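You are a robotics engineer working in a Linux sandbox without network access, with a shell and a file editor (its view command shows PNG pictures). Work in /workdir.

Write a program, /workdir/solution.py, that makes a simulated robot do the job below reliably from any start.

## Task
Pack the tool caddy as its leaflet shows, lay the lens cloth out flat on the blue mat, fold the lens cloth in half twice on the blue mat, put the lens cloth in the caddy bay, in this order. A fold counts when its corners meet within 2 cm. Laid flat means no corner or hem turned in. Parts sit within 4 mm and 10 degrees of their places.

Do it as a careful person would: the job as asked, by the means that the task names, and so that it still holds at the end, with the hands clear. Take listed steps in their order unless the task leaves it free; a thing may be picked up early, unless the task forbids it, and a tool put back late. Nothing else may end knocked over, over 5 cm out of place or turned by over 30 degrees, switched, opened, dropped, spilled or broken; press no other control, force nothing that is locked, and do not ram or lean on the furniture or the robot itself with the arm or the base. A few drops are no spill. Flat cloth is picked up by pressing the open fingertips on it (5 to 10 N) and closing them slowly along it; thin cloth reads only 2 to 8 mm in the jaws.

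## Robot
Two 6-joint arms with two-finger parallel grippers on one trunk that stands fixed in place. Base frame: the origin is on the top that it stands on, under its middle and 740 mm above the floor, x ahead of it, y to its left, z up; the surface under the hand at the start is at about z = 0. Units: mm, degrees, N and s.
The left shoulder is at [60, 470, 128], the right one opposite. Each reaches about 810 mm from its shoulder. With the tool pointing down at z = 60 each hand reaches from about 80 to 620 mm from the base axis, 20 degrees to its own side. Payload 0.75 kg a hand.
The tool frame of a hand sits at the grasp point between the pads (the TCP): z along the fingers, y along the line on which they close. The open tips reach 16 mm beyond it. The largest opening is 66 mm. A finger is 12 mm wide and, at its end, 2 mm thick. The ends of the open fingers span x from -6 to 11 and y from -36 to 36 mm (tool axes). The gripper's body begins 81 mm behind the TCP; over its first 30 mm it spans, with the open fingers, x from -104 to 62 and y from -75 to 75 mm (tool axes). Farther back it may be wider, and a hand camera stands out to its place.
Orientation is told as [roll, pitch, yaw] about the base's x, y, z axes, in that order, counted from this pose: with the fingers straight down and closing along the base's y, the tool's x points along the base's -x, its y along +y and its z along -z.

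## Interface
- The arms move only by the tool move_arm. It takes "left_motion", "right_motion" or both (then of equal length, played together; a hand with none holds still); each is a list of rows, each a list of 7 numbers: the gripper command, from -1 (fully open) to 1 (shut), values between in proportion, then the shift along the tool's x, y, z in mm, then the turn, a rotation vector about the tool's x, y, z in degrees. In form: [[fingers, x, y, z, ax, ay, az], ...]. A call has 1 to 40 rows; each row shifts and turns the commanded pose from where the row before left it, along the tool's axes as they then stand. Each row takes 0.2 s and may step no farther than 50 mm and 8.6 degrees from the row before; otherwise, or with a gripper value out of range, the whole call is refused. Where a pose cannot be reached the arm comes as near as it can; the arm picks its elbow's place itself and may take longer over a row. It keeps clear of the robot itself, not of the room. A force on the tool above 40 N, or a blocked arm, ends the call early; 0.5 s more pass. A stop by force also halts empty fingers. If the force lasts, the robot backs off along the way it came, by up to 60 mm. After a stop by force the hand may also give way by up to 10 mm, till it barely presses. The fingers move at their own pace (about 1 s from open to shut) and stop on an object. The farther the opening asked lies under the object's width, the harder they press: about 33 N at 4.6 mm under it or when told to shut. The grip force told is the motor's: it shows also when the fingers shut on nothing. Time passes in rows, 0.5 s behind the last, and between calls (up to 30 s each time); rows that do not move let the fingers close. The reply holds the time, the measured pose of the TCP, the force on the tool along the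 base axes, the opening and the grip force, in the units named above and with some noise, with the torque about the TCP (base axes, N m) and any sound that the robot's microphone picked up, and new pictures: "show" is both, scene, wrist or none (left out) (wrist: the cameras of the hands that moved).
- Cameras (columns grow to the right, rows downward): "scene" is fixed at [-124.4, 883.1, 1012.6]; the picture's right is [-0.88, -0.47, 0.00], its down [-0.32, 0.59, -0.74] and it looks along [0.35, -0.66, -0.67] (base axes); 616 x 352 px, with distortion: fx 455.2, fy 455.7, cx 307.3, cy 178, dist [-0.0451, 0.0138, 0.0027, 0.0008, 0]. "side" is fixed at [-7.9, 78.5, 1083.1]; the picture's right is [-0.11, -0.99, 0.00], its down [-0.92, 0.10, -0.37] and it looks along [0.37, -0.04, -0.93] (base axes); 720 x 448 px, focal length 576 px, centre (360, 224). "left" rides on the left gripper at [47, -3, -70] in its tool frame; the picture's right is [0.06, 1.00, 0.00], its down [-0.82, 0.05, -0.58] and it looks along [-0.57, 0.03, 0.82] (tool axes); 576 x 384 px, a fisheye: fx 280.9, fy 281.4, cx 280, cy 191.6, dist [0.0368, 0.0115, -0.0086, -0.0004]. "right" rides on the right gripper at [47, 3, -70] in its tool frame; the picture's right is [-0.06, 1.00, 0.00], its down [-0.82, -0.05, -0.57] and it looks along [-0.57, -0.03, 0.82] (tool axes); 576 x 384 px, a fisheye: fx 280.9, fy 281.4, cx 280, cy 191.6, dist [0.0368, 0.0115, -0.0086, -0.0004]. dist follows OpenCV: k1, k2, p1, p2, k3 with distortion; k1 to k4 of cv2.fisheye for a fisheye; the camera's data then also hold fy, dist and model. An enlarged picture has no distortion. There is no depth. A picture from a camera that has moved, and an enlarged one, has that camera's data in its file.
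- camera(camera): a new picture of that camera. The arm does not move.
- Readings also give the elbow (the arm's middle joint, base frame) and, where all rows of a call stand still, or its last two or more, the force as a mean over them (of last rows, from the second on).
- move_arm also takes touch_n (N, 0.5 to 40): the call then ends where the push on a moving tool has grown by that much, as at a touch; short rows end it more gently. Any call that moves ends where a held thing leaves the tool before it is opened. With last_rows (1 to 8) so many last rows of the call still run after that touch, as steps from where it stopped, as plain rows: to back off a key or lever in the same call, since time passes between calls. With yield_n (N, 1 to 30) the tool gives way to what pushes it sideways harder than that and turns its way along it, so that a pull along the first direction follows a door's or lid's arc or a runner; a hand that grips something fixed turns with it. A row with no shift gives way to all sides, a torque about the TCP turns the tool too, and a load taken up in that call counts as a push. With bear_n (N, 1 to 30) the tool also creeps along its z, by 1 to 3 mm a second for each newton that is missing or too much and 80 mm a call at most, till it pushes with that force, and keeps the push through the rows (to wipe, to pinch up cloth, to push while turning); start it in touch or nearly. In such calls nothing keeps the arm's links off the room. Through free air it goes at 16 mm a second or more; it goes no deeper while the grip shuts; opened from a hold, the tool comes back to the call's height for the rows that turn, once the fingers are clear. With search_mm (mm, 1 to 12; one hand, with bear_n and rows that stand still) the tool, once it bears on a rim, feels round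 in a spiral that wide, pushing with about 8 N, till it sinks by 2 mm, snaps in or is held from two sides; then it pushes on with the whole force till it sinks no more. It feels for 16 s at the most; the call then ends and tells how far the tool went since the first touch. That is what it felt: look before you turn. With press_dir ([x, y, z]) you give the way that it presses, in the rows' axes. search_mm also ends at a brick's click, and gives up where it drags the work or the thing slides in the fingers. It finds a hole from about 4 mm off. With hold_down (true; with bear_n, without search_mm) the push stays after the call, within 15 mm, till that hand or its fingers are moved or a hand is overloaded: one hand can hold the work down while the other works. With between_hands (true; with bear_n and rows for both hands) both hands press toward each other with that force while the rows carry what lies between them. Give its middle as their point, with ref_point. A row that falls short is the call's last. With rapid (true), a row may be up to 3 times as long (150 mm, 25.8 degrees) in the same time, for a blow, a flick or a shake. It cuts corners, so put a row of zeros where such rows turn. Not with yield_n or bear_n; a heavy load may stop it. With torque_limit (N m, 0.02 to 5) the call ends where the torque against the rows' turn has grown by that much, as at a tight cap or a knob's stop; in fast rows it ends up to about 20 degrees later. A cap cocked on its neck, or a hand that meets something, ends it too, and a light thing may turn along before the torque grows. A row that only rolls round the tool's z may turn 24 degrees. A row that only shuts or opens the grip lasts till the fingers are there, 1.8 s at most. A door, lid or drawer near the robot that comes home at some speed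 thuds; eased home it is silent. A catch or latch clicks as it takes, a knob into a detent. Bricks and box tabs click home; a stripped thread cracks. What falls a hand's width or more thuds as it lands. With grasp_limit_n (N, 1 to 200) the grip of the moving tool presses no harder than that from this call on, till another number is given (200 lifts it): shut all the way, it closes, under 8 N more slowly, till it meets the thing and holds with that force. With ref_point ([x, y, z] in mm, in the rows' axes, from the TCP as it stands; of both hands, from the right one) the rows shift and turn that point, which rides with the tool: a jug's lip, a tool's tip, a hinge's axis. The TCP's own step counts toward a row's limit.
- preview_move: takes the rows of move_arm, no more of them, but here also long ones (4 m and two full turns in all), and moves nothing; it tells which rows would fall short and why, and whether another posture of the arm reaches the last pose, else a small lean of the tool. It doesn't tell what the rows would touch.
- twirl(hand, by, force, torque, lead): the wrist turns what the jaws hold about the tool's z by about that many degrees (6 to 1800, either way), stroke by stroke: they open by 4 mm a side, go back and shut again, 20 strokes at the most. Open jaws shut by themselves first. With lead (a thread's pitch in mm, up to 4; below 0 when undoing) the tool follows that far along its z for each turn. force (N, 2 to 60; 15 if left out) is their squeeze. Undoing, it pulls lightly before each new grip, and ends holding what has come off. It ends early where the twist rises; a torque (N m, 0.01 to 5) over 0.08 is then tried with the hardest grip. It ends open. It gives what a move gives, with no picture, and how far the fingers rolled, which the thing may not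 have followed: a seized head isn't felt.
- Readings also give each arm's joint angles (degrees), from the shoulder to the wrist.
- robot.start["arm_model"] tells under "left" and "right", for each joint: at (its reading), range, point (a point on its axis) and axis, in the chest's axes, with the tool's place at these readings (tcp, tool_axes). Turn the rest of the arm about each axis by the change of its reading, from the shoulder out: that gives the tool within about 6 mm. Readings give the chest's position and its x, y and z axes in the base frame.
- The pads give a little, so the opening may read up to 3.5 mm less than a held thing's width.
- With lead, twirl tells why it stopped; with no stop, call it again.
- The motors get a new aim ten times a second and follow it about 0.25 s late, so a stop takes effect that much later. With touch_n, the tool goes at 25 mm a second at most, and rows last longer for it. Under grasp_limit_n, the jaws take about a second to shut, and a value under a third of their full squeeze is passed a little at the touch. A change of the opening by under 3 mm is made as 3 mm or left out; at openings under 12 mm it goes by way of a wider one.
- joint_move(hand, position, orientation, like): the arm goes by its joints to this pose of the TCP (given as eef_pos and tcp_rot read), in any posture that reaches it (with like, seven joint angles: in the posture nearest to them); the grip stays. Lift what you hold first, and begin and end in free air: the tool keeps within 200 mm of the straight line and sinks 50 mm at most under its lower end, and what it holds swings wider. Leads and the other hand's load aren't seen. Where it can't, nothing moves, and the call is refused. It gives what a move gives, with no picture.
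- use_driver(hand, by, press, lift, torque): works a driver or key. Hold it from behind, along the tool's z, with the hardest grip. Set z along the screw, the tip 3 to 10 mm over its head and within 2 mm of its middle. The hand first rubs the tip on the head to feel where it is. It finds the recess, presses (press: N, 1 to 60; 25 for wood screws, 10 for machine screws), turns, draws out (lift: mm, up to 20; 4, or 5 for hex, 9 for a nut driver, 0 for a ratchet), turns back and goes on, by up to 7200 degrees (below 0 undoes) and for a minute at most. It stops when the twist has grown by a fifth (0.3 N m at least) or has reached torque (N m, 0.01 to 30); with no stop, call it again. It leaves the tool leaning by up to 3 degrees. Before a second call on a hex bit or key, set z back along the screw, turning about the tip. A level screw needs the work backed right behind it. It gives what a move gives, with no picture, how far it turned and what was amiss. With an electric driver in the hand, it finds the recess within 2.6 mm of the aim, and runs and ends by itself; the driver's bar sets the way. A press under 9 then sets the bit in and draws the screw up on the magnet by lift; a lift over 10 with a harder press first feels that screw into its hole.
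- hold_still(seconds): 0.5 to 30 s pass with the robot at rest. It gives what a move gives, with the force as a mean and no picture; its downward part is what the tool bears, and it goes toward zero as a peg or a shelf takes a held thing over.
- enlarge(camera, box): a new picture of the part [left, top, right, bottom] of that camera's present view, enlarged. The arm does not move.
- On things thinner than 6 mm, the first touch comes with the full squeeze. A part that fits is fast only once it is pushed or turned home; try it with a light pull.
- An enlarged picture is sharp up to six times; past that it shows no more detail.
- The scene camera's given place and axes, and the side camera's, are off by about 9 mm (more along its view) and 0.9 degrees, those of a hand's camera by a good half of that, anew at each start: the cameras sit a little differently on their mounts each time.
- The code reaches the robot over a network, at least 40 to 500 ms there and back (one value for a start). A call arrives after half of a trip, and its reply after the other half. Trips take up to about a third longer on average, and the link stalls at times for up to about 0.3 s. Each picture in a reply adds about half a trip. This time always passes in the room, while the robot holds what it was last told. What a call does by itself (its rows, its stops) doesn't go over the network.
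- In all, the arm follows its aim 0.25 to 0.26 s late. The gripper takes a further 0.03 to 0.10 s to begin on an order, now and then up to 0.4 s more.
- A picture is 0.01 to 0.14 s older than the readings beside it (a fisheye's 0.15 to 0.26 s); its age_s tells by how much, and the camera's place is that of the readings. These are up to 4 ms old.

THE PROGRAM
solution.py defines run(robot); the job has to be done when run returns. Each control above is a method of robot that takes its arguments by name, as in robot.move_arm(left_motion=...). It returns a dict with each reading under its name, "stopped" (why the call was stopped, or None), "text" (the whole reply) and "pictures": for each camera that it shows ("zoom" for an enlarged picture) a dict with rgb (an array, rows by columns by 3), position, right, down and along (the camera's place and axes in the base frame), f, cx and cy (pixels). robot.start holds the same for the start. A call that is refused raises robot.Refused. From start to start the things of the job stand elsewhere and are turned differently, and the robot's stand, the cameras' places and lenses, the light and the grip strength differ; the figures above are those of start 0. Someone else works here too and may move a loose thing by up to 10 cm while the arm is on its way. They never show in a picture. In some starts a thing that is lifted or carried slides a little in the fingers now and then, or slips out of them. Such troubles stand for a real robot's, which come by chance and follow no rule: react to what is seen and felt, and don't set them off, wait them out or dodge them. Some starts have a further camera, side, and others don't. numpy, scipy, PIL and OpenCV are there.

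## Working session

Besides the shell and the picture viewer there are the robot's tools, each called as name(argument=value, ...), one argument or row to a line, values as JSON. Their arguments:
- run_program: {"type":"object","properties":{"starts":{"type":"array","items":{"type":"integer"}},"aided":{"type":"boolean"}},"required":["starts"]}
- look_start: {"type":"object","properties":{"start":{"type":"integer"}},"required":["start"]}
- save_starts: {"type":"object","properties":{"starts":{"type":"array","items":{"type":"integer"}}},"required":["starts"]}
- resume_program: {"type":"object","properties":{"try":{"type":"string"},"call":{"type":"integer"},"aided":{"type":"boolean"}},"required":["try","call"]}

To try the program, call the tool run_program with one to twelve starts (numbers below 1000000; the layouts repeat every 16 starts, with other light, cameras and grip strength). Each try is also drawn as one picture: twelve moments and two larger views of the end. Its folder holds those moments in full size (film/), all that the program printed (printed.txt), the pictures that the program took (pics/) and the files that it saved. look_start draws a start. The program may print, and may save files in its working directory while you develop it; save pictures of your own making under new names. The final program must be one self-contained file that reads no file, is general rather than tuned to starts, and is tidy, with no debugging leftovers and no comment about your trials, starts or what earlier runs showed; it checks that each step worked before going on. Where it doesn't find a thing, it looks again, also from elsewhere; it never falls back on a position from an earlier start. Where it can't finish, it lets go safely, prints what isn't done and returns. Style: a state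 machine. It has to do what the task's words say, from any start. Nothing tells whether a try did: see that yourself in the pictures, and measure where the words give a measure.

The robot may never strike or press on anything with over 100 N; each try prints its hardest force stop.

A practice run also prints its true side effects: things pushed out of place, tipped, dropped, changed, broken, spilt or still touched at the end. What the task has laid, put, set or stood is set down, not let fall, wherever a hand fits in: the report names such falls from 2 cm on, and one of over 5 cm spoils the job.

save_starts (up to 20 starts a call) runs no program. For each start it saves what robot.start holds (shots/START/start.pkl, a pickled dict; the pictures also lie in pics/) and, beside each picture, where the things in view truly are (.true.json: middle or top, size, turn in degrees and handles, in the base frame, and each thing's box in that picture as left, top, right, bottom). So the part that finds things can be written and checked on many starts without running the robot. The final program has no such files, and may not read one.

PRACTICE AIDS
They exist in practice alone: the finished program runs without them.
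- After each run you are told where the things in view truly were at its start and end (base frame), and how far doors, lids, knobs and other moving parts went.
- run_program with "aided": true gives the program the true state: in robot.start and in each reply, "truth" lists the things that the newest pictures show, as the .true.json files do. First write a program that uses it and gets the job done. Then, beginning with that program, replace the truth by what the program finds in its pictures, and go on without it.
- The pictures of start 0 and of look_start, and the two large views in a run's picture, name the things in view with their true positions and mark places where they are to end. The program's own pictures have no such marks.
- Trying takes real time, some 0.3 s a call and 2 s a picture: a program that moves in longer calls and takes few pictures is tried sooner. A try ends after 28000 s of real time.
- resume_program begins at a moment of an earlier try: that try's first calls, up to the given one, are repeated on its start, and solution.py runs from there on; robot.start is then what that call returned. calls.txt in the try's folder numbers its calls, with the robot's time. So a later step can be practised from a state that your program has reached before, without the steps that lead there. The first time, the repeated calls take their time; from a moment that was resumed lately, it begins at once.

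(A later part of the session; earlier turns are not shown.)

```bash
cd /workdir && wc -l src/*.py && cat src/j_cloth.py
```

```text
   210 src/a_geometry.py
   216 src/b_vision.py
   450 src/c_robot.py
   231 src/d_fixtures.py
   179 src/e_parts.py
   111 src/f_workplace.py
   511 src/g_packing.py
   120 src/h_outline.py
   341 src/i_hands.py
   438 src/j_cloth.py
    26 src/k_main.py
  2833 total


# ---------------------------------------------------------------- the cloth

class Cloth:
    """The states that lay the cloth out on the mat, fold it twice, and put it in the bay."""

    NEAR_HEM, RIGHT_HEM, FOLDED_HEM = -144.0, -128.0, -37.0     # places on the mat
    DRAPING = ((145, 250), (195, 205), (285, 140))      # x and z of the hands, from where the cloth hangs clear of the caddy
    DRAG = 62.0             # how far the laid cloth is drawn along to smooth it
    FETCHED_HEM = -55.0     # heading of the left hem when the cloth lies between the caddy and the arm's foot
    # How far ahead of the free corners, and to their left, a hem is laid: it springs back, and the carry draws it back.
    FIRST_OVERSHOOT, SECOND_OVERSHOOT = (3.0, 7.0), (6.0, -3.0)

    def __init__(self, place, packing):
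        self.place, self.packing = place, packing
        self.left, self.right = place.left, place.right
        self.hands = self.outline = self.pinches = None
        self.tries = Counter()

    def attempt(self, what, most, complaint):
        self.tries[what] += 1
        if self.tries[what] > most:
            raise Failed(complaint)

    def on_mat(self, x, y, z=MAT_TOP):
        return apply(self.place.mat, (x, y, z))

    @property
    def ahead(self):
        """Heading of the mat's sides that run away from the robot."""
        return yaw_of(self.place.mat)

    # ------------------------------------------------------------ looking

    def trace(self, pictures, middle, reach, height, cell=1.25):
        solids = [self.packing.fixed[-1]] + self.packing.bodies() if height < BAY_FLOOR else self.packing.bodies()
        return Outline(pictures, middle, reach, height, solids, cell)

    def overview(self, middle, height, size=CLOTH, enough=0.98):
        """Looks at the cloth from above with the nearer hand, until all of its outline has been seen."""
        place = self.place
        on_mat = middle[1] > place.caddy[1, 3] + CADDY_HALF[1]
        arm = self.left if on_mat else self.right
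        place.make_room(arm, middle)
        arm.set_opening(WIDEST)
        pictures = []
        for distance, ahead in ((170 + size, -28), (130 + size, -18), (80 + size, -8), (50 + size, 6)):
            poses = [gaze(middle, distance, self.ahead + yaw, ahead, slant=30) for yaw in (0, 90, -90, 180)]
            for pose in sorted(poses, key=lambda pose: abs(arm.twist(pose) - arm.joints[5])):
                if not arm.reaches(pose) or hand_gap(pose, WIDEST, place.furniture) < 20:
                    continue
                picture = place.view(arm, pose)
                if on_mat:
                    yellow = blurred(picture.colours["yellow"], 3)
                    place.locator.mat(picture, lambda points: sample(yellow, picture.project(points)) > 0.05)
                pictures.append(picture)
                self.outline = self.trace(pictures, middle, size / 2 + 110, height)
                if self.outline.area > 4000 and (self.outline.in_view > enough or len(pictures) > 2):
                    return self.outline
        raise Failed("the cloth is not where it was put")

    # ------------------------------------------------------------ taking hold

    def take(self):
        """Makes the pinches, each a little deeper if it misses. Tells whether all hands hold the cloth."""
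        hands = self.hands
        for number in range(3):
            empty = {arm: pinch for arm, pinch in self.pinches.items() if arm not in hands.holding}
            if not empty:
                break
            pictures = hands.reach({arm: pinch.station(lift=HOVER) for arm, pinch in empty.items()})
            for arm, pinch in empty.items():
                close = self.trace([pictures[arm]], pinch.anchor, 90, self.outline.height)
                pinch = pinch.fitted(close, number)
                if pinch is None:
                    return False
                empty[arm] = self.pinches[arm] = pinch.on_mat(self.place.mat)
            hands.pinch(empty)
        return len(hands.holding) == len(self.pinches)

    def lifts_clear(self, tracks):
        """Lifts the pinched hem, and tells whether no layer has stayed behind on the mat."""
        self.hands.lead(tracks, 16, look=True)
        spots = np.vstack([np.linspace(*(pinch.shifted(inward).anchor for pinch in self.pinches.values()), 12) for inward in (0, 6)])
        return len(self.hands.holding) == 2 and all(cloth_at(self.place.look(arm), spots).sum() < 3 for arm in self.pinches)

    def put_back(self):
        """Lets the cloth go where it was taken."""
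        self.hands.lead({arm: [pinch.station(1.0, 6), pinch.station(0.0, 6), pinch.station(0.0, HOVER)]
                         for arm, pinch in self.pinches.items()}, 12)
        self.hands.withdraw()

    @property
    def facing(self):
        """The sides with which the hands' cameras face each other while they carry a hem ahead of the cloth."""
        return {self.left: 1, self.right: -1}

    @property
    def pinching(self):
        return {arm: pinch.stations for arm, pinch in self.pinches.items()}

    # ------------------------------------------------------------ laying out

    def find(self):
        """Looks over the table for the cloth."""
        place = self.place
        beside_mat = block((-200, 200), (MAT_HALF + 15, 500), (0, 12), 500).placed(place.mat)
        walls = [solid.placed(place.caddy) for solid in ROUND_BAY]
        self.hands = Hands(place, place.furniture + walls + [beside_mat], self.packing.bodies())
        self.right.set_opening(WIDEST)
        pictures = []
        for (x, y), yaw, ahead in self.packing.SURVEY[2:]:
            pictures.append(place.view(self.right, gaze((x, y, 0), 330, yaw, ahead)))
            outline = self.trace(pictures, (350, place.right_edge + 350), 420, LAYER, cell=4.0)
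            if outline.area > 12000 and outline.in_view > 0.6:
                self.overview(outline.middle, LAYER, enough=0.9)
                return self.fetch
        raise Failed("the cloth was not found")

    def fetch(self):
        """Slides the cloth by its left hem round the arm's foot, until the left hand reaches that hem's near corner."""
        self.attempt("fetch", 4, "the cloth could not be brought within reach of both hands")
        place, hands, arm = self.place, self.hands, self.right
        foot = arm.shoulder * (1, 1, 0)
        corner = self.outline.corner(-25, -1)
        spots = (np.array([length, -22, 0]) for length in range(45, 200, 5))
        spot = next(spot for spot in spots if np.linalg.norm(apply(corner.pose, spot) - foot) > 190 + 10 * self.tries["fetch"])
        gate = apply(place.caddy, (-CADDY_HALF[0], -CADDY_HALF[1], 0))
        y = self.left.shoulder[1] - 622
        goal = upright(gate[0] - max(50, (y - gate[1] + 12) / np.tan(np.radians(-self.FETCHED_HEM))), y, self.FETCHED_HEM, LAYER)
        start, entry = apply(corner.pose, spot), apply(goal, spot + (95, -12, 0))
        between = (start + entry) / 2 - foot
        route = [(start, yaw_of(corner.pose)), (apply(goal, spot), self.FETCHED_HEM)]
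        if start[1] < entry[1]:
            route[1:1] = [(foot + between * max(1, 195 / np.linalg.norm(between)), (route[0][1] + self.FETCHED_HEM) / 2),
                          (entry, self.FETCHED_HEM)]
        track = [Station(at_height(point, LAYER), way, opening=44, firm=True) for point, way in route]
        if hands.plan({arm: track}) is None:
            raise Failed("the cloth's hem is out of reach")
        hands.slide(arm, track)
        self.overview(apply(goal, (130, -30, 0)), LAYER, enough=0.95)
        return self.lift

    def draping(self, gap):
        """Tracks that hang the cloth in front of the mat by a hem held that wide, and begin to draw it onto the mat."""
        left = min(self.on_mat(0, self.RIGHT_HEM + CLOTH - self.left_stub)[1], self.right.shoulder[1] + 545 + gap)
        return {arm: [Station(np.array([x, y, z]), self.ways[arm]) for x, z in self.DRAPING]
                for arm, y in ((self.left, left), (self.right, left - gap))}

    def stretch(self):
        """Hangs the cloth in front of the mat and draws the held hem straight. Tells how far apart the hands hold it."""
        wanted = gap = min(apart(*(pinch.middle for pinch in self.pinches.values())), CLOTH - 30) - 4
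        self.hands.lead(first(self.draping(gap)), 22, look=True)
        while wanted < CLOTH - 22 and wanted - gap < 4:
            wanted += 8
            self.hands.lead(first(self.draping(wanted)), shifts={arm: np.zeros(3) for arm in self.pinches})
            gap = apart(self.left.tip, self.right.tip)
        return gap - 3

    def rising(self, hem):
        """Tracks that lift the fetched hem, which runs along that heading, and turn it across the robot's front."""
        self.ways = {arm: self.ahead + pinch.way - hem - 90 for arm, pinch in self.pinches.items()}
        gap = min(apart(*(pinch.middle for pinch in self.pinches.values())), CLOTH - 30) - 4
        middle = np.array([self.DRAPING[0][0] + 20, self.left.shoulder[1] - 660, self.DRAPING[0][1]])
        return {arm: [Station(at_height(pinch.middle + (0, 15, 0), 70), pinch.way),
                      Station(middle + self.facing[arm] * gap / 2 * along(100), self.ways[arm] + 10, most_lean=24)]
                for arm, pinch in self.pinches.items()}

    def lift(self):
        """Takes the left hem by its near corner and as far along as the right hand can, and lifts the cloth."""
        self.attempt("lift", 9, "the cloth could not be picked up")
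        hands, outline = self.hands, self.outline
        near, far = (at_height(outline.corner(self.FETCHED_HEM + turned, side).point, LAYER / 2)
                     for turned, side in ((-85, 1), (-70, -1)))
        hem = heading(far - near)
        left = Pinch.on_top(outline, near, -163)
        if left is None or hands.plan({self.left: left.stations}, sides=self.facing) is None:
            return self.fetch
        for share, skew in itertools.product((1.0, 0.85, 0.7)[:1 + self.tries["free hem"]], (0, 20, -20)):
            self.pinches = {self.left: left, self.right: Pinch.on_top(outline, near + share * (far - near), hem - 90 + skew)}
            if self.pinches[self.right] and hands.plan(joined(self.pinching, self.rising(hem)), sides=self.facing) is not None:
                break
        else:
            self.tries["free hem"] += 1
            hands.nudge(outline.inside(far - 25 * along(hem), 30 + 10 * self.tries["free hem"]), 45 * along(hem - 100))
            return self.look_again
        if not self.take():
            self.put_back()
            return self.look_again
        self.left_stub = (self.pinches[self.left].middle - near) @ along(hem) - 25
        hands.lead(self.rising(hem), 26, look=True)
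        return self.lay

    def look_again(self):
        self.overview(self.outline.middle, LAYER, enough=0.95)
        return self.lift

    def laying(self, gap):
        """Tracks that lay the held hem down backward, short of its place; and tracks that then press on it,
        draw the gathered cloth out with the outer fingers, and pull the hem straight and along to its place."""
        down, flat = self.draping(gap), {}
        for arm, pinch in self.pinches.items():
            way, y = self.ways[arm], down[arm][0].point[1]
            end = np.array([self.on_mat(self.NEAR_HEM + CLOTH - 24, 0)[0], y, MAT_TOP + LAYER / 2]) + 16 * along(way)
            pinch = replace(pinch, anchor=end - (self.DRAG, 0, 0), way=way)
            down[arm] += [Station(at_height(pinch.anchor + (ahead, 0, 0), z), way, most_lean=24)
                          for ahead, z in ((-10, 88), (34, 54), (28, 34), (8, 16))]
            flat[arm] = [replace(pinch.station(share), most_lean=24) for share in np.linspace(1, 0, 8)]
            flat[arm] += [replace(flat[arm][-1], point=pinch.middle + (self.DRAG * share, 5 * self.facing[arm], 0),
                                  most_lean=24 + 16 * share ** 2) for share in np.linspace(0, 1, 12)]
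        return down, flat

    def lay(self):
        """Lays the hanging cloth out on the mat, and draws it flat."""
        hands = self.hands
        if hands.plan(joined(*self.laying(CLOTH - 50)), sides=self.facing) is None:
            raise Failed("the mat is out of reach")
        down, flat = self.laying(self.stretch())
        hands.lead(down, 22, look=True)
        hands.wipe(flat, 8.0)
        hands.withdraw()
        return self.inspect

    def inspect(self):
        """Checks that the cloth lies flat: it covers its whole square, right into the corners."""
        outline = self.overview(self.on_mat(self.NEAR_HEM + CLOTH / 2, self.RIGHT_HEM + CLOTH / 2), MAT_TOP + LAYER / 2)
        self.shape = square, half = outline.rectangle((CLOTH / 2 + 1, CLOTH / 2 + 1))
        rim = apply(square, level(np.vstack([rectangle(half, 4.0)[0], grid((-1, 1), (-1, 1)) * half]), 0))
        self.flaw = rim[outline.depth(rim).argmin()]
        self.lacking = -float(outline.depth(self.flaw))
        lenience = self.tries["turn over"] + self.tries["smooth"] / 2
        if self.lacking < 11 + lenience and outline.area > (0.995 - 0.005 * lenience) * CLOTH ** 2:
            return self.fold_once
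        return self.smooth if self.lacking < 25 and self.tries["smooth"] < 3 else self.turn_over

    def smooth(self):
        """Draws the hem out where it falls short of the square, or strokes a turned corner open."""
        self.tries["smooth"] += 1
        outline, square = self.outline, self.shape[0]
        edge = outline.points[np.linalg.norm(outline.points - self.flaw, axis=1).argmin()]
        x, y = np.sign(apply(inverse(square), self.flaw)[:2])
        corner = outline.corner(yaw_of(square) + 90 * (1 + x), x * y, edge)
        blunt = corner is not None and corner.missing > 6 and apart(corner.point, self.flaw) < 25
        if blunt and self.tries["smooth"] % 2:
            self.hands.smooth(Stroke(at_height(corner.point, MAT_TOP), heading(corner.point - edge), 1))
        else:
            self.hands.nudge(outline.inside(edge, 9), (self.flaw - edge) * (1 + 2 / self.lacking))
        return self.inspect

    def draw_left(self, ahead):
        """Draws the cloth away from the caddy by its left hem, that far from the near corner."""
        self.attempt("draw left", 5, "the cloth's hem is out of reach")
        place = self.on_mat(self.NEAR_HEM + ahead, self.RIGHT_HEM + CLOTH + 8 * self.tries["draw left"])
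        corner = self.outline.corner(self.ahead, -1)
        start = self.outline.inside(corner.inward(ahead, 0), 14)
        self.hands.nudge(start, (place - corner.inward(ahead, 0)) * (1, 1, 0))
        return self.inspect

    def turn_over(self):
        """Takes the near hem, which trailed and so lies clean, and lays the cloth out again on its other face."""
        hands, outline = self.hands, self.outline
        corners = {self.left: outline.corner(self.ahead, -1), self.right: outline.corner(self.ahead, 1)}
        if outline.in_view < 0.93 and self.tries["draw left"] < 2:
            return self.draw_left(0)
        way = heading(corners[self.left].point - corners[self.right].point) - 90
        self.pinches = {arm: Pinch.at_edge(at_height(corner.point, MAT_TOP), way, 28, 12 * corner.side, 1.5)
                        for arm, corner in corners.items()}
        self.ways, self.left_stub = dict.fromkeys(corners, self.ahead), 12
        rising = {arm: [Station(at_height(pinch.anchor - 10 * along(way), 70), way)] for arm, pinch in self.pinches.items()}
        far = {arm: self.on_mat(self.NEAR_HEM + CLOTH, self.RIGHT_HEM + CLOTH * (arm is self.left)) for arm in corners}
        over = self.landing(self.pinches, far, 1, (10, 0))[0]
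        if hands.plan(joined(self.pinching, rising, self.draping(CLOTH - 28), over)) is None:
            return self.draw_left(0)
        self.attempt("turn over", 5, "the cloth could not be laid out flat")
        self.tries["smooth"] = 0
        if not self.take():
            self.put_back()
            return self.draw_left(0)
        hands.lead(rising, 16)
        draping = self.draping(self.stretch())
        self.pinches = {arm: replace(pinch, anchor=draping[arm][0].point, way=self.ahead) for arm, pinch in self.pinches.items()}
        far[self.right] = far[self.left] - along(self.ahead + 90) * (apart(*(pinch.anchor for pinch in self.pinches.values())) + 24)
        over = self.landing(self.pinches, far, 1, (10, 0))[0]
        hands.lead(joined(draping, first(over, 2)), 22)
        self.lay_on(far, 1, (10, 0))
        return self.inspect

    # ------------------------------------------------------------ folding

    def landing(self, pinches, corners, layers, overshoot):
        """Tracks that lay the pinched hem onto the free corners and let it go, and strokes that smooth its ends."""
        way = next(iter(pinches.values())).way
        way += wrap(heading(np.subtract(*corners.values())) + 90 - way, 180)
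        width = hem_width(pinches)
        hem = upright(*np.mean(list(corners.values()), 0)[:2], way) @ upright(*overshoot)
        low, roll = 7 + 2 * layers, 3 * layers
        steps_on = ((-90, 85, roll, 0), (-58, 64, roll, 0), (-20, low + 19, roll, 0), (0, low, roll, 0),
                    (11, low, 20, 22), (16, low + 5, 20, 28), (16, HOVER, 10, 28))
        tracks, strokes = {}, []
        for arm, pinch in pinches.items():
            across, held = pinch.aside - np.sign(pinch.aside) * width / 2, pinch.depth + 0.7 * pinch.draw
            tracks[arm] = [Station(apply(hem, (ahead - held, across, z)), way, *fingers, most_lean=28)
                           for ahead, z, *fingers in steps_on]
            strokes.append(Stroke(apply(hem, (0, across, MAT_TOP)), way, layers))
        return tracks, strokes

    def lay_on(self, corners, layers, overshoot):
        """Lays the hem that the hands carry onto the free corners, and smooths it there."""
        hands = self.hands
        tracks, strokes = self.landing(self.pinches, corners, layers, overshoot)
        hands.lead({arm: track[2:4] for arm, track in tracks.items()}, 14, look=True)
        hands.lead({arm: track[4:] for arm, track in tracks.items()}, 8, look=True)
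        hands.withdraw()
        for stroke in strokes:
            hands.smooth(stroke)
        hands.withdraw()

    def fold_once(self):
        """Takes the right hem by its corners, draws the cloth toward the caddy, and folds it over to the left."""
        self.attempt("fold once", 4, "the cloth could not be folded")
        hands, outline = self.hands, self.outline
        way = yaw_of(outline.rectangle((CLOTH / 2, CLOTH / 2))[0]) + 90
        choices = []
        near_end = (self.on_mat(self.NEAR_HEM, 0) - outline.corner(way, -1).point) @ along(self.ahead)
        for arms in itertools.permutations((self.left, self.right)):
            pinches, free, pull = {}, {}, {}
            for arm, side in zip(arms, (-1, 1)):
                pinch = pinches[arm] = Pinch.at_edge(at_height(outline.corner(way, side).point, MAT_TOP), way, 28, 12 * side, 1.5)
                corner = outline.corner(way + 180, -side).point
                drag = about_z(self.ahead) @ (near_end, (self.on_mat(0, self.FOLDED_HEM) - corner) @ along(self.ahead + 90), 0)
                free[arm] = corner + drag
                places = (pinch.anchor - 10 * along(way), 55), (pinch.anchor + drag + 22 * along(way), 90)
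                pull[arm] = [Station(at_height(point, z), way) for point, z in places]
            tracks = joined({arm: pinch.stations for arm, pinch in pinches.items()}, pull,
                            self.landing(pinches, free, 2, (20, 0))[0])
            choices.append((tracks, pinches, free, pull))
        number = hands.plan(*(choice[0] for choice in choices))
        if number is None:
            return self.draw_left(CLOTH / 2)
        _, self.pinches, self.under, pull = choices[number]
        if not self.take():
            self.put_back()
            return self.inspect
        over = self.landing(self.pinches, self.under, 2, self.FIRST_OVERSHOOT)[0]
        hands.lead(joined(pull, first(over, 2)), 16, look=True)
        aims, self.lower = {}, {}
        for arm, pinch in self.pinches.items():
            side, expected = np.sign(pinch.aside), self.under[arm]
            seen = self.trace([self.place.look(arm)], expected, 100, outline.height).corner(way + 180, -side, expected)
            found = seen is not None and seen.missing < 8 and apart(seen.point, expected) < 45
            self.lower[side] = seen.point if found else expected + 12 * along(way)
            # The less the cloth has followed, the less of it is held in the fingers.
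            aims[arm] = self.lower[side] + (0.6 * (self.lower[side] - expected) @ along(way) - 3.5 * side) * along(way)
        self.lay_on(aims, 2, self.FIRST_OVERSHOOT)
        return self.check_first_fold

    def check_first_fold(self):
        outline = self.overview(self.on_mat(self.NEAR_HEM + CLOTH / 2, self.FOLDED_HEM - CLOTH / 4), MAT_TOP + LAYER)
        self.shape = outline.rectangle((CLOTH / 2, CLOTH / 4), give=10)
        return self.fold_twice

    def fold_twice(self):
        """Takes both layers at the far end and folds them over to the near end."""
        self.attempt("fold twice", 4, "the cloth could not be folded a second time")
        hands, outline = self.hands, self.outline
        way = yaw_of(self.shape[0]) + 180
        corners = {arm: at_height(outline.corner(way, side).point, MAT_TOP) for arm, side in self.facing.items()}
        self.under = {arm: outline.corner(way + 180, -side).point for arm, side in self.facing.items()}
        left = along(way - 90)
        near, far = (np.clip((point - self.lower[side]) @ left, 0, 16)
                     for point, side in ((self.under[self.left], -1), (corners[self.left], 1)))
        for stack in (1.5, 0.3):
            self.pinches = {self.left: Pinch.at_edge(corners[self.left], way, 24, 17 + far, 2.4, 6),
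                            self.right: Pinch.at_edge(corners[self.right], way, 28, -12, stack)}
            rising = {arm: [Station(at_height(pinch.anchor + ahead * along(way), z), way, 10) for ahead, z in ((22, 40), (60, 74))]
                      for arm, pinch in self.pinches.items()}
            over = self.landing(self.pinches, self.under, 4, self.SECOND_OVERSHOOT)[0]
            if hands.plan(joined(self.pinching, rising, over)) is not None:
                break
        else:
            raise Failed("the folded cloth's far end is out of reach")
        if not self.take() or not self.lifts_clear(first(rising)):
            self.put_back()
            return self.check_first_fold
        hands.lead(joined({arm: track[1:] for arm, track in rising.items()}, first(over, 2)), 16)
        spare = apart(*self.under.values()) - hem_width(self.pinches)
        aims = {arm: point + (far - near + spare) / 2 * left for arm, point in self.under.items()}
        self.lay_on(aims, 4, self.SECOND_OVERSHOOT)
        return self.check_second_fold

    def check_second_fold(self):
        middle = self.on_mat(self.NEAR_HEM + CLOTH / 4, self.FOLDED_HEM - CLOTH / 4)
        self.shape = self.overview(middle, MAT_TOP + 2 * LAYER, CLOTH / 2).rectangle((CLOTH / 4, CLOTH / 4), give=10)
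        return self.stow

    # ------------------------------------------------------------ putting away

    def stow(self):
        """Takes the packet by its last fold, which holds all layers, and draws it over the caddy's wall into the bay."""
        self.attempt("stow", 4, "the cloth could not be put in the bay")
        place, hands, arm = self.place, self.hands, self.right
        packet, _ = self.shape
        way = yaw_of(packet) + 180
        spine = self.outline.edge(packet[:3, 3], packet[:3, 0])
        pinch = Pinch.at_edge(at_height(spine, MAT_TOP), way, 11, 0, 3.0, 14)
        self.pinches = {arm: pinch}
        wall = apply(place.caddy, (BAY_MIDDLE[0], CADDY_HALF[1], 0))
        end = apply(place.caddy, (BAY_MIDDLE[0], -52, 0))
        route = ((pinch.anchor + (65, -8, 0), 5, 22), (wall + (-12, 69, 0), 18, 30), (wall + (26, 24, 0), 34, 46),
                 (wall + (28, -26, 0), 56, 52), (wall + (15, -86, 0), 79, 46), (end + (8, 35, 0), 87, 34), (end, 92, 18))
        drag = {arm: [Station(at_height(point, z), way - turned, 18, most_lean=max(0, 45 - turned / 2))
                      for point, turned, z in route]}
        letting_go = {arm: [replace(drag[arm][-1], opening=26), replace(drag[arm][-1], point=at_height(end, 70), opening=26)]}
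        if hands.plan(joined(self.pinching, {arm: drag[arm][:-2]})) is None:
            raise Failed("the folded cloth is out of reach")
        place.park(self.left)
        if not self.take():
            self.put_back()
            return self.check_second_fold
        hands.lead(drag, 15, look=True)
        hands.lead(letting_go, 15)
        hands.withdraw()
        return self.square_up

    def square_up(self):
        """Slides the packet's open sides against the walls of the bay, which brings its layers in line."""
        caddy = self.place.caddy
        outline = self.overview(apply(caddy, (*BAY_MIDDLE, 0)), BAY_FLOOR + 3 * LAYER, CLOTH / 2)
        corner = outline.corner(yaw_of(caddy) + 180, 1)
        start = at_height(corner.inward(75, 75), BAY_FLOOR + LAYER)
        self.hands.nudge(start, apply(caddy, (BAY_MIDDLE[0] + BAY_HALF[0] - 66, BAY_HALF[1] - 64, start[2])) - start)
        return self.check_bay

    def check_bay(self):
        self.overview(apply(self.place.caddy, (*BAY_MIDDLE, 0)), BAY_FLOOR + 2 * LAYER, CLOTH / 2)
        self.place.park(self.right)
        return None
```

```bash
cd /workdir && cat src/i_hands.py src/k_main.py
```

```text
# ---------------------------------------------------------------- handling the cloth

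def along(angle):
    """Level unit vector of a heading."""
    return about_z(angle)[:, 0]


def at_height(point, height):
    return np.array([point[0], point[1], height], float)


@dataclass
class Station:
    """A place for the middle of the fingertips, and the height of their lowest corner."""

    point: np.ndarray
    way: float                  # heading of the line on which the fingers close
    roll: float = 0.0           # of the fingers toward that heading
    opening: float = 0.0
    firm: bool = False          # the hand may not tilt any further to get there
    most_lean: float = 90.0
    lean_cost: float = 1.0

    def raised(self, height):
        return replace(self, point=self.point + height * UP)


def joined(*parts):
    """Tracks made of the given pieces, one after the other."""
    return {arm: [station for part in parts for station in part[arm]] for arm in parts[0]}


def first(tracks, count=1):
    return {arm: track[:count] for arm, track in tracks.items()}


@dataclass
class Hold:
    """How a hand holds the cloth: to which side of the closing line its camera looks, and its lean that way."""

    arm: Arm
    side: int
    lean: float

    def pose(self, station):
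        yaw = station.way + 90 * self.side
        outward = unit(((station.point - self.arm.shoulder) @ about_z(yaw))[:2])
        lean = np.clip(self.lean, -station.most_lean, station.most_lean)
        for extra in range(0, 1 if station.firm else 41, 2):
            pose = fingers_at(station.point, yaw, lean + 0.6 * extra * outward[0],
                              extra * outward[1] - self.side * station.roll, station.opening)
            if self.arm.at_ease(pose):
                break
        return pose


@dataclass
class Pinch:
    """The inner finger presses on the cloth and stays; the outer one sweeps the cloth up against it."""

    anchor: np.ndarray          # under the inner finger, at the height of the outer one
    way: float                  # heading from the outer finger to the inner one
    width: float
    depth: float                # of the anchor from the cloth's edge
    aside: float = 0.0          # how far to the left of a corner it lies, if it is near one
    stack: float = 0.0          # how much higher the inner finger lies
    draw: float = 0.0           # how far the inner finger first draws the upper layer back from the edge

    @classmethod
    def at_edge(cls, point, way, depth, aside, stack, draw=0.0):
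        """The pinch that begins with the outer finger beside the cloth, so that it gathers all layers."""
        return cls(point + about_z(way) @ (depth, aside, 0), way, depth + 9 + 3 * (not aside and not draw), depth, aside, stack, draw)

    @classmethod
    def on_top(cls, outline, near, way, reach=60):
        """The pinch nearest to a point at which both fingertips come down on the cloth; None if there is none."""
        middles, half = near + level(grid(span(reach, 2), span(reach, 2)), 0), 16 * along(way)
        middles = middles[np.minimum(outline.depth(middles - half), outline.depth(middles + half)) > 9]
        if not len(middles):
            return None
        return cls(middles[np.linalg.norm(middles - near, axis=1).argmin()] + half, way, 32.0, 41.0)

    @property
    def middle(self):
        return self.anchor - along(self.way) * self.width / 2

    def margins(self, outline):
        """The depth and the place aside that this pinch has on an outline."""
        inward, left = along(self.way), along(self.way + 90)
        depth = (self.anchor - outline.edge(self.anchor, -inward)) @ inward
        if not self.aside:
            return np.array([depth, 0.0])
        middle = self.anchor - inward * min(self.width, depth) / 2 * (not self.draw)
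        return np.array([depth, (middle - outline.edge(middle, -np.sign(self.aside) * left)) @ left])

    def fitted(self, outline, misses=0):
        """The same pinch on a new outline, deeper after misses; None if the cloth is no longer about there."""
        if not self.stack:
            inward = unit((outline.middle - self.middle) * (1, 1, 0))
            return self.on_top(outline, self.middle + 5 * bool(misses) * inward, self.way, 20)
        deeper = 4 * bool(misses)
        pinch = replace(self, anchor=self.anchor + np.sign(self.aside) * 8 * along(self.way + 90),
                        width=self.width + deeper, depth=self.depth + deeper)
        for _ in range(3):
            if outline.depth(pinch.anchor) < 0:
                return None
            shift = (pinch.depth, pinch.aside) - pinch.margins(outline)
            pinch = replace(pinch, anchor=pinch.anchor + about_z(self.way)[:, :2] @ shift)
        return pinch if np.linalg.norm(pinch.anchor - self.anchor) < 30 else None

    def station(self, share=0.0, lift=0.0):
        """The fingers when they have closed by a share of the way."""
        width = self.width * (1 - share)
        slope = self.stack / max(width, 12.0)
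        middle = self.anchor - along(self.way) * width / 2 * np.sqrt(1 - slope ** 2)
        return Station(middle + lift * UP, self.way, np.degrees(np.arcsin(slope)), width, firm=True,
                       lean_cost=8 if self.draw else 1)

    def shifted(self, inward):
        return replace(self, anchor=self.anchor + inward * along(self.way))

    def on_mat(self, mat):
        """The pinch, shortened so that the outer finger does not begin beside the mat and catch on its edge."""
        outer = apply(inverse(mat), self.anchor - self.width * along(self.way))
        beyond = max(0.0, np.abs(outer[:2]).max() + 4 - MAT_HALF) * bool(self.stack)
        deeper = max(0.0, beyond - 8)
        return replace(self.shifted(deeper), width=self.width - beyond + deeper, depth=self.depth + deeper)

    def opened(self, by):
        """The pinch when the inner finger has drawn the upper layer that far back."""
        return replace(self.shifted(by), width=self.width + by)

    @property
    def closing(self):
        """The stations from the first touch until the fingers are shut.

        Where the outer finger bears the whole push, the hand trails, and its command leads by as much.
        """
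        drawing = [replace(self.opened(min(by, self.draw)), stack=1.0).station()
                   for by in np.arange(0, self.draw + 8, 4.0) if self.draw]
        leading = self.opened(self.draw).shifted(6.0 * bool(self.draw))
        return drawing + [leading.station(share) for share in np.linspace(0, 1, int(leading.width / 4.5) + 1)]

    @property
    def lifted(self):
        """The shut fingers just off the table."""
        return self.shifted(self.draw if self.stack else -self.width / 2).station(1.0, 16)

    @property
    def stations(self):
        return [self.station(), self.opened(self.draw).station(1.0), self.station(lift=HOVER)]


def hem_width(pinches):
    """Length of the hem that two pinches hold near its ends."""
    return apart(*(pinch.anchor for pinch in pinches.values())) + sum(abs(pinch.aside) for pinch in pinches.values())


@dataclass
class Stroke:
    """One fingertip holds the upper layer down; the other slides away from it and smooths that layer."""

    end: np.ndarray             # where the cloth's edge is to lie, at the height of what it lies on
    way: float
    layers: int

    def station(self, width, lift=0.0):
        slope = 0.3 * LAYER * self.layers / max(width, 20.0)
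        middle = self.end + along(self.way) * (10 - WIDEST + width / 2) + (0.55 * LAYER * self.layers + lift) * UP
        return Station(middle, self.way, np.degrees(np.arcsin(slope)), width, firm=True)

    @property
    def stations(self):
        return [self.station(12, HOVER), self.station(12), self.station(WIDEST), self.station(WIDEST, HOVER)]


HOVER = 45.0


def arm_gap(first, second):
    """Least distance between two arms, each given as (arm, tool pose, opening)."""
    forearms = []
    for arm, pose, _ in (first, second):
        joints = arm.calibration.joints(arm.side, pose)
        way = (about_z(joints[0]) @ about_y(joints[1] + joints[2]))[:, 2]
        forearms.append(pose[:3, 3] - HAND_LENGTH * pose[:3, 2] - np.linspace(0, FOREARM, 11)[:, None] * way)
    solids = [hand_solids(pose, opening) for _, pose, opening in (first, second)]
    return min(clearance(hand_points(*first[1:]), solids[1]), clearance(forearms[0], solids[1]) - 32,
               clearance(forearms[1], solids[0]) - 32,
               np.linalg.norm(forearms[0][:, None] - forearms[1], axis=2).min() - 64)


class Hands:
    """Plans and plays what one hand, or both together, do with the cloth.

    A track is a list of stations; the tracks of both hands are equally long.
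    """

    def __init__(self, place, large, small):
        self.place, self.large, self.small = place, large, small
        self.holds = {}

    def _options(self, arm, track, sides):
        """The holds with which an arm reaches all of a track, with their cost and poses."""
        for side, lean in itertools.product(sides, span(40, 4)):
            hold, poses = Hold(arm, side, lean), []
            for station in track:
                poses.append(hold.pose(station))
                if not arm.at_ease(poses[-1]):
                    break
            else:
                twists = [arm.twist(pose) for pose in poses]
                if np.abs(twists).max() < 163 and np.abs(np.diff(twists)).max() < 100:
                    tilt = max(180 - tilt_of(pose) for pose in poses)
                    yield track[0].lean_cost * lean ** 2 + tilt ** 2 / 2 + abs(twists[0]), hold, poses

    def _room(self, arm, track, poses):
        return min(min(hand_gap(pose, station.opening, self.large, self.small) + 6, arm.foot_gap(pose, station.opening),
                       apply(pose, HAND_POINTS)[:, 2].min() - 4) for station, pose in zip(track, poses))

    def plan(self, *choices, sides=None):
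        """Chooses the easiest holds for any of some sets of tracks, and tells for which; None if there are none."""
        plans = [(sum(option[0] for option in options), number, options) for number, tracks in enumerate(choices)
                 for options in itertools.product(*(self._options(arm, track, (sides[arm],) if sides else (1, -1))
                                                    for arm, track in tracks.items()))]
        plans.sort(key=lambda plan: plan[0])
        room = {}
        for margin in (18, 12, 7):
            for _, number, options in plans:
                tracks = choices[number]
                for _, hold, poses in options:
                    if id(hold) not in room:
                        room[id(hold)] = self._room(hold.arm, tracks[hold.arm], poses)
                if min(room[id(hold)] for _, hold, _ in options) < margin:
                    continue
                moments = zip(*([(hold.arm, pose, station.opening) for station, pose in zip(tracks[hold.arm], poses)]
                                for _, hold, poses in options))
                if len(options) == 1 or all(arm_gap(*moment) > margin for moment in moments):
                    self.holds = {hold.arm: hold for _, hold, _ in options}
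                    return number
        return None

    def lead(self, tracks, pace=18.0, shifts=None, **options):
        """Leads the hands along their tracks; where they press on something, shifted, and one row to a station."""
        paths = {arm: [arm.pose] for arm in tracks}
        grips = {arm: [arm.grip] for arm in tracks}
        for stations in zip(*tracks.values()):
            goals = {arm: (moved(self.holds[arm].pose(station), shifts[arm] if shifts else 0),
                           1 - 2 * station.opening / WIDEST) for arm, station in zip(tracks, stations)}
            count = 1 if shifts else max(max(len(arm.line(paths[arm][-1], pose, pace)), int(abs(grip - grips[arm][-1]) / 0.4))
                                         for arm, (pose, grip) in goals.items())
            for arm, (pose, grip) in goals.items():
                paths[arm] += arm.line(paths[arm][-1], pose, pace, count=count)
                grips[arm] += np.linspace(grips[arm][-1], grip, count + 1)[1:].tolist()
        return self.place.follow({arm: path[1:] for arm, path in paths.items()}, free=not shifts,
                                 grips={arm: values[1:] for arm, values in grips.items()}, **options)

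    def reach(self, stations):
        """Brings the hands to stations above the cloth, and gives the picture of each."""
        for arm, station in stations.items():
            pose = self.holds[arm].pose(station)
            arm.set_opening(station.opening)
            if np.linalg.norm(step_between(arm.pose, pose)) > 100:
                back = unit((arm.shoulder - station.point) * (1, 1, 0)) * 50 * (len(stations) > 1)
                self.place.travel(arm, arm.eased(moved(pose, back + 50 * UP)))
        self.lead({arm: [station] for arm, station in stations.items()}, 25, look=True)
        return {arm: self.place.look(arm) for arm in stations}

    def choose(self, track):
        """The nearest hand that can follow a track alone, with the other one out of its way; None if neither can."""
        place = self.place
        for arm in sorted((place.left, place.right), key=lambda arm: np.linalg.norm(arm.tip - track[0].point)):
            if self.plan({arm: track}) is not None:
                place.make_room(arm, track[0].point)
                return arm
        return None

    def slide(self, arm, track):
        """Presses the fingertips on the cloth, and draws it along with them."""
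        self.reach({arm: track[0].raised(HOVER)})
        self.lead({arm: [track[0].raised(2)]}, 10)
        path = arm.through([self.holds[arm].pose(station) for station in track[1:]], 10)
        self.place.follow({arm: [arm.pose] * 6 + path}, free=False, look=True, bear_n=4, press_dir=(-arm.pose[2, :3]).tolist())
        arm.lose_aim()
        self.place.move(arm, raised(arm.pose, HOVER), pace=10, free=False)

    def nudge(self, start, shift):
        """Draws a point of the upper layer along with shut fingers."""
        for firm, shoulder in itertools.product((True, False), (self.place.left.shoulder, self.place.right.shoulder)):
            track = [Station(point, heading(start - shoulder) + 90, firm=firm) for point in (start, start + shift)]
            arm = self.choose(track)
            if arm:
                return self.slide(arm, track)

    def press(self, tracks, force):
        """Presses the fingertips on the cloth. Gives the shift with which each hand's command keeps that up."""
        self.lead({arm: [station.raised(6)] for arm, (station,) in tracks.items()}, 10)
        self.lead(tracks, shifts={arm: -(1 + 3 / arm.stiffness) * UP for arm in tracks})
        shifts = {arm: (arm.pose - self.holds[arm].pose(station))[:3, 3]
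                  - np.clip(4.0, force / arm.stiffness, 12 / arm.stiffness) * UP for arm, (station,) in tracks.items()}
        self.lead(tracks, shifts=shifts)
        return shifts

    def pinch(self, pinches):
        """Gathers the cloth between the fingers and lifts it a little."""
        tracks = {arm: pinch.closing for arm, pinch in pinches.items()}
        shifts = self.press(first(tracks), 9.0)
        if any(pinch.stack for pinch in pinches.values()):
            count = max(map(len, tracks.values()))
            self.lead({arm: (track[:1] * count + track)[-count:] for arm, track in tracks.items()}, shifts=shifts)
        else:
            self.place.grip(list(pinches), 0, rows=7)
        self.lead({arm: [pinch.lifted] for arm, pinch in pinches.items()}, 8, look=True)

    def wipe(self, tracks, force):
        """Presses the fingertips on the cloth, leads them along their tracks there, and lifts them."""
        self.lead(tracks, shifts=self.press(first(tracks), force))
        self.lead({arm: [track[-1].raised(HOVER)] for arm, track in tracks.items()}, 9, look=True)

    def smooth(self, stroke):
        """Plays a stroke, if a hand can get there."""
        arm = self.choose(stroke.stations)
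        if arm:
            self.reach({arm: stroke.station(12).raised(HOVER)})
            self.wipe({arm: [stroke.station(width) for width in np.linspace(12, WIDEST, 13)]}, 6.0)

    @property
    def holding(self):
        """The hands that have cloth between their shut fingers."""
        return [arm for arm in self.holds if arm.grip > 0.9 and 0.9 < arm.opening < 12]

    def withdraw(self):
        """Lifts the hands and takes them apart."""
        paths = {}
        for arm in self.holds:
            up = arm.eased(raised(arm.pose, max(10.0, 120 - arm.pose[2, 3])))
            back = arm.eased(moved(up, unit((arm.shoulder - up[:3, 3]) * (1, 1, 0)) * 50 + 20 * UP))
            paths[arm] = arm.line(arm.pose, up, 0, count=4) + arm.line(up, back, 0, count=2)
        self.place.follow(paths)


# ---------------------------------------------------------------- the job

def let_go(place):
    """Opens the hands where they are, and lifts them clear."""
    for arm in (place.left, place.right):
        if arm.opening < WIDEST - 4:
            place.grip([arm], min(WIDEST, arm.opening + 14))
        place.move(arm, arm.eased(raised(arm.pose, max(0.0, 150 - arm.pose[2, 3]))), pace=12)


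def run(robot):
    place = Workplace(robot)
    packing = Packing(place, then=lambda: cloth.find)
    cloth = Cloth(place, packing)
    try:
        place.get_ready()
        state = packing.survey
        while state:
            state = state()
    except (Failed, robot.Refused) as trouble:
        let_go(place)
        print(f"Not done: {trouble}.")
    else:
        print("The caddy is packed, and the folded cloth lies in its bay.")
```

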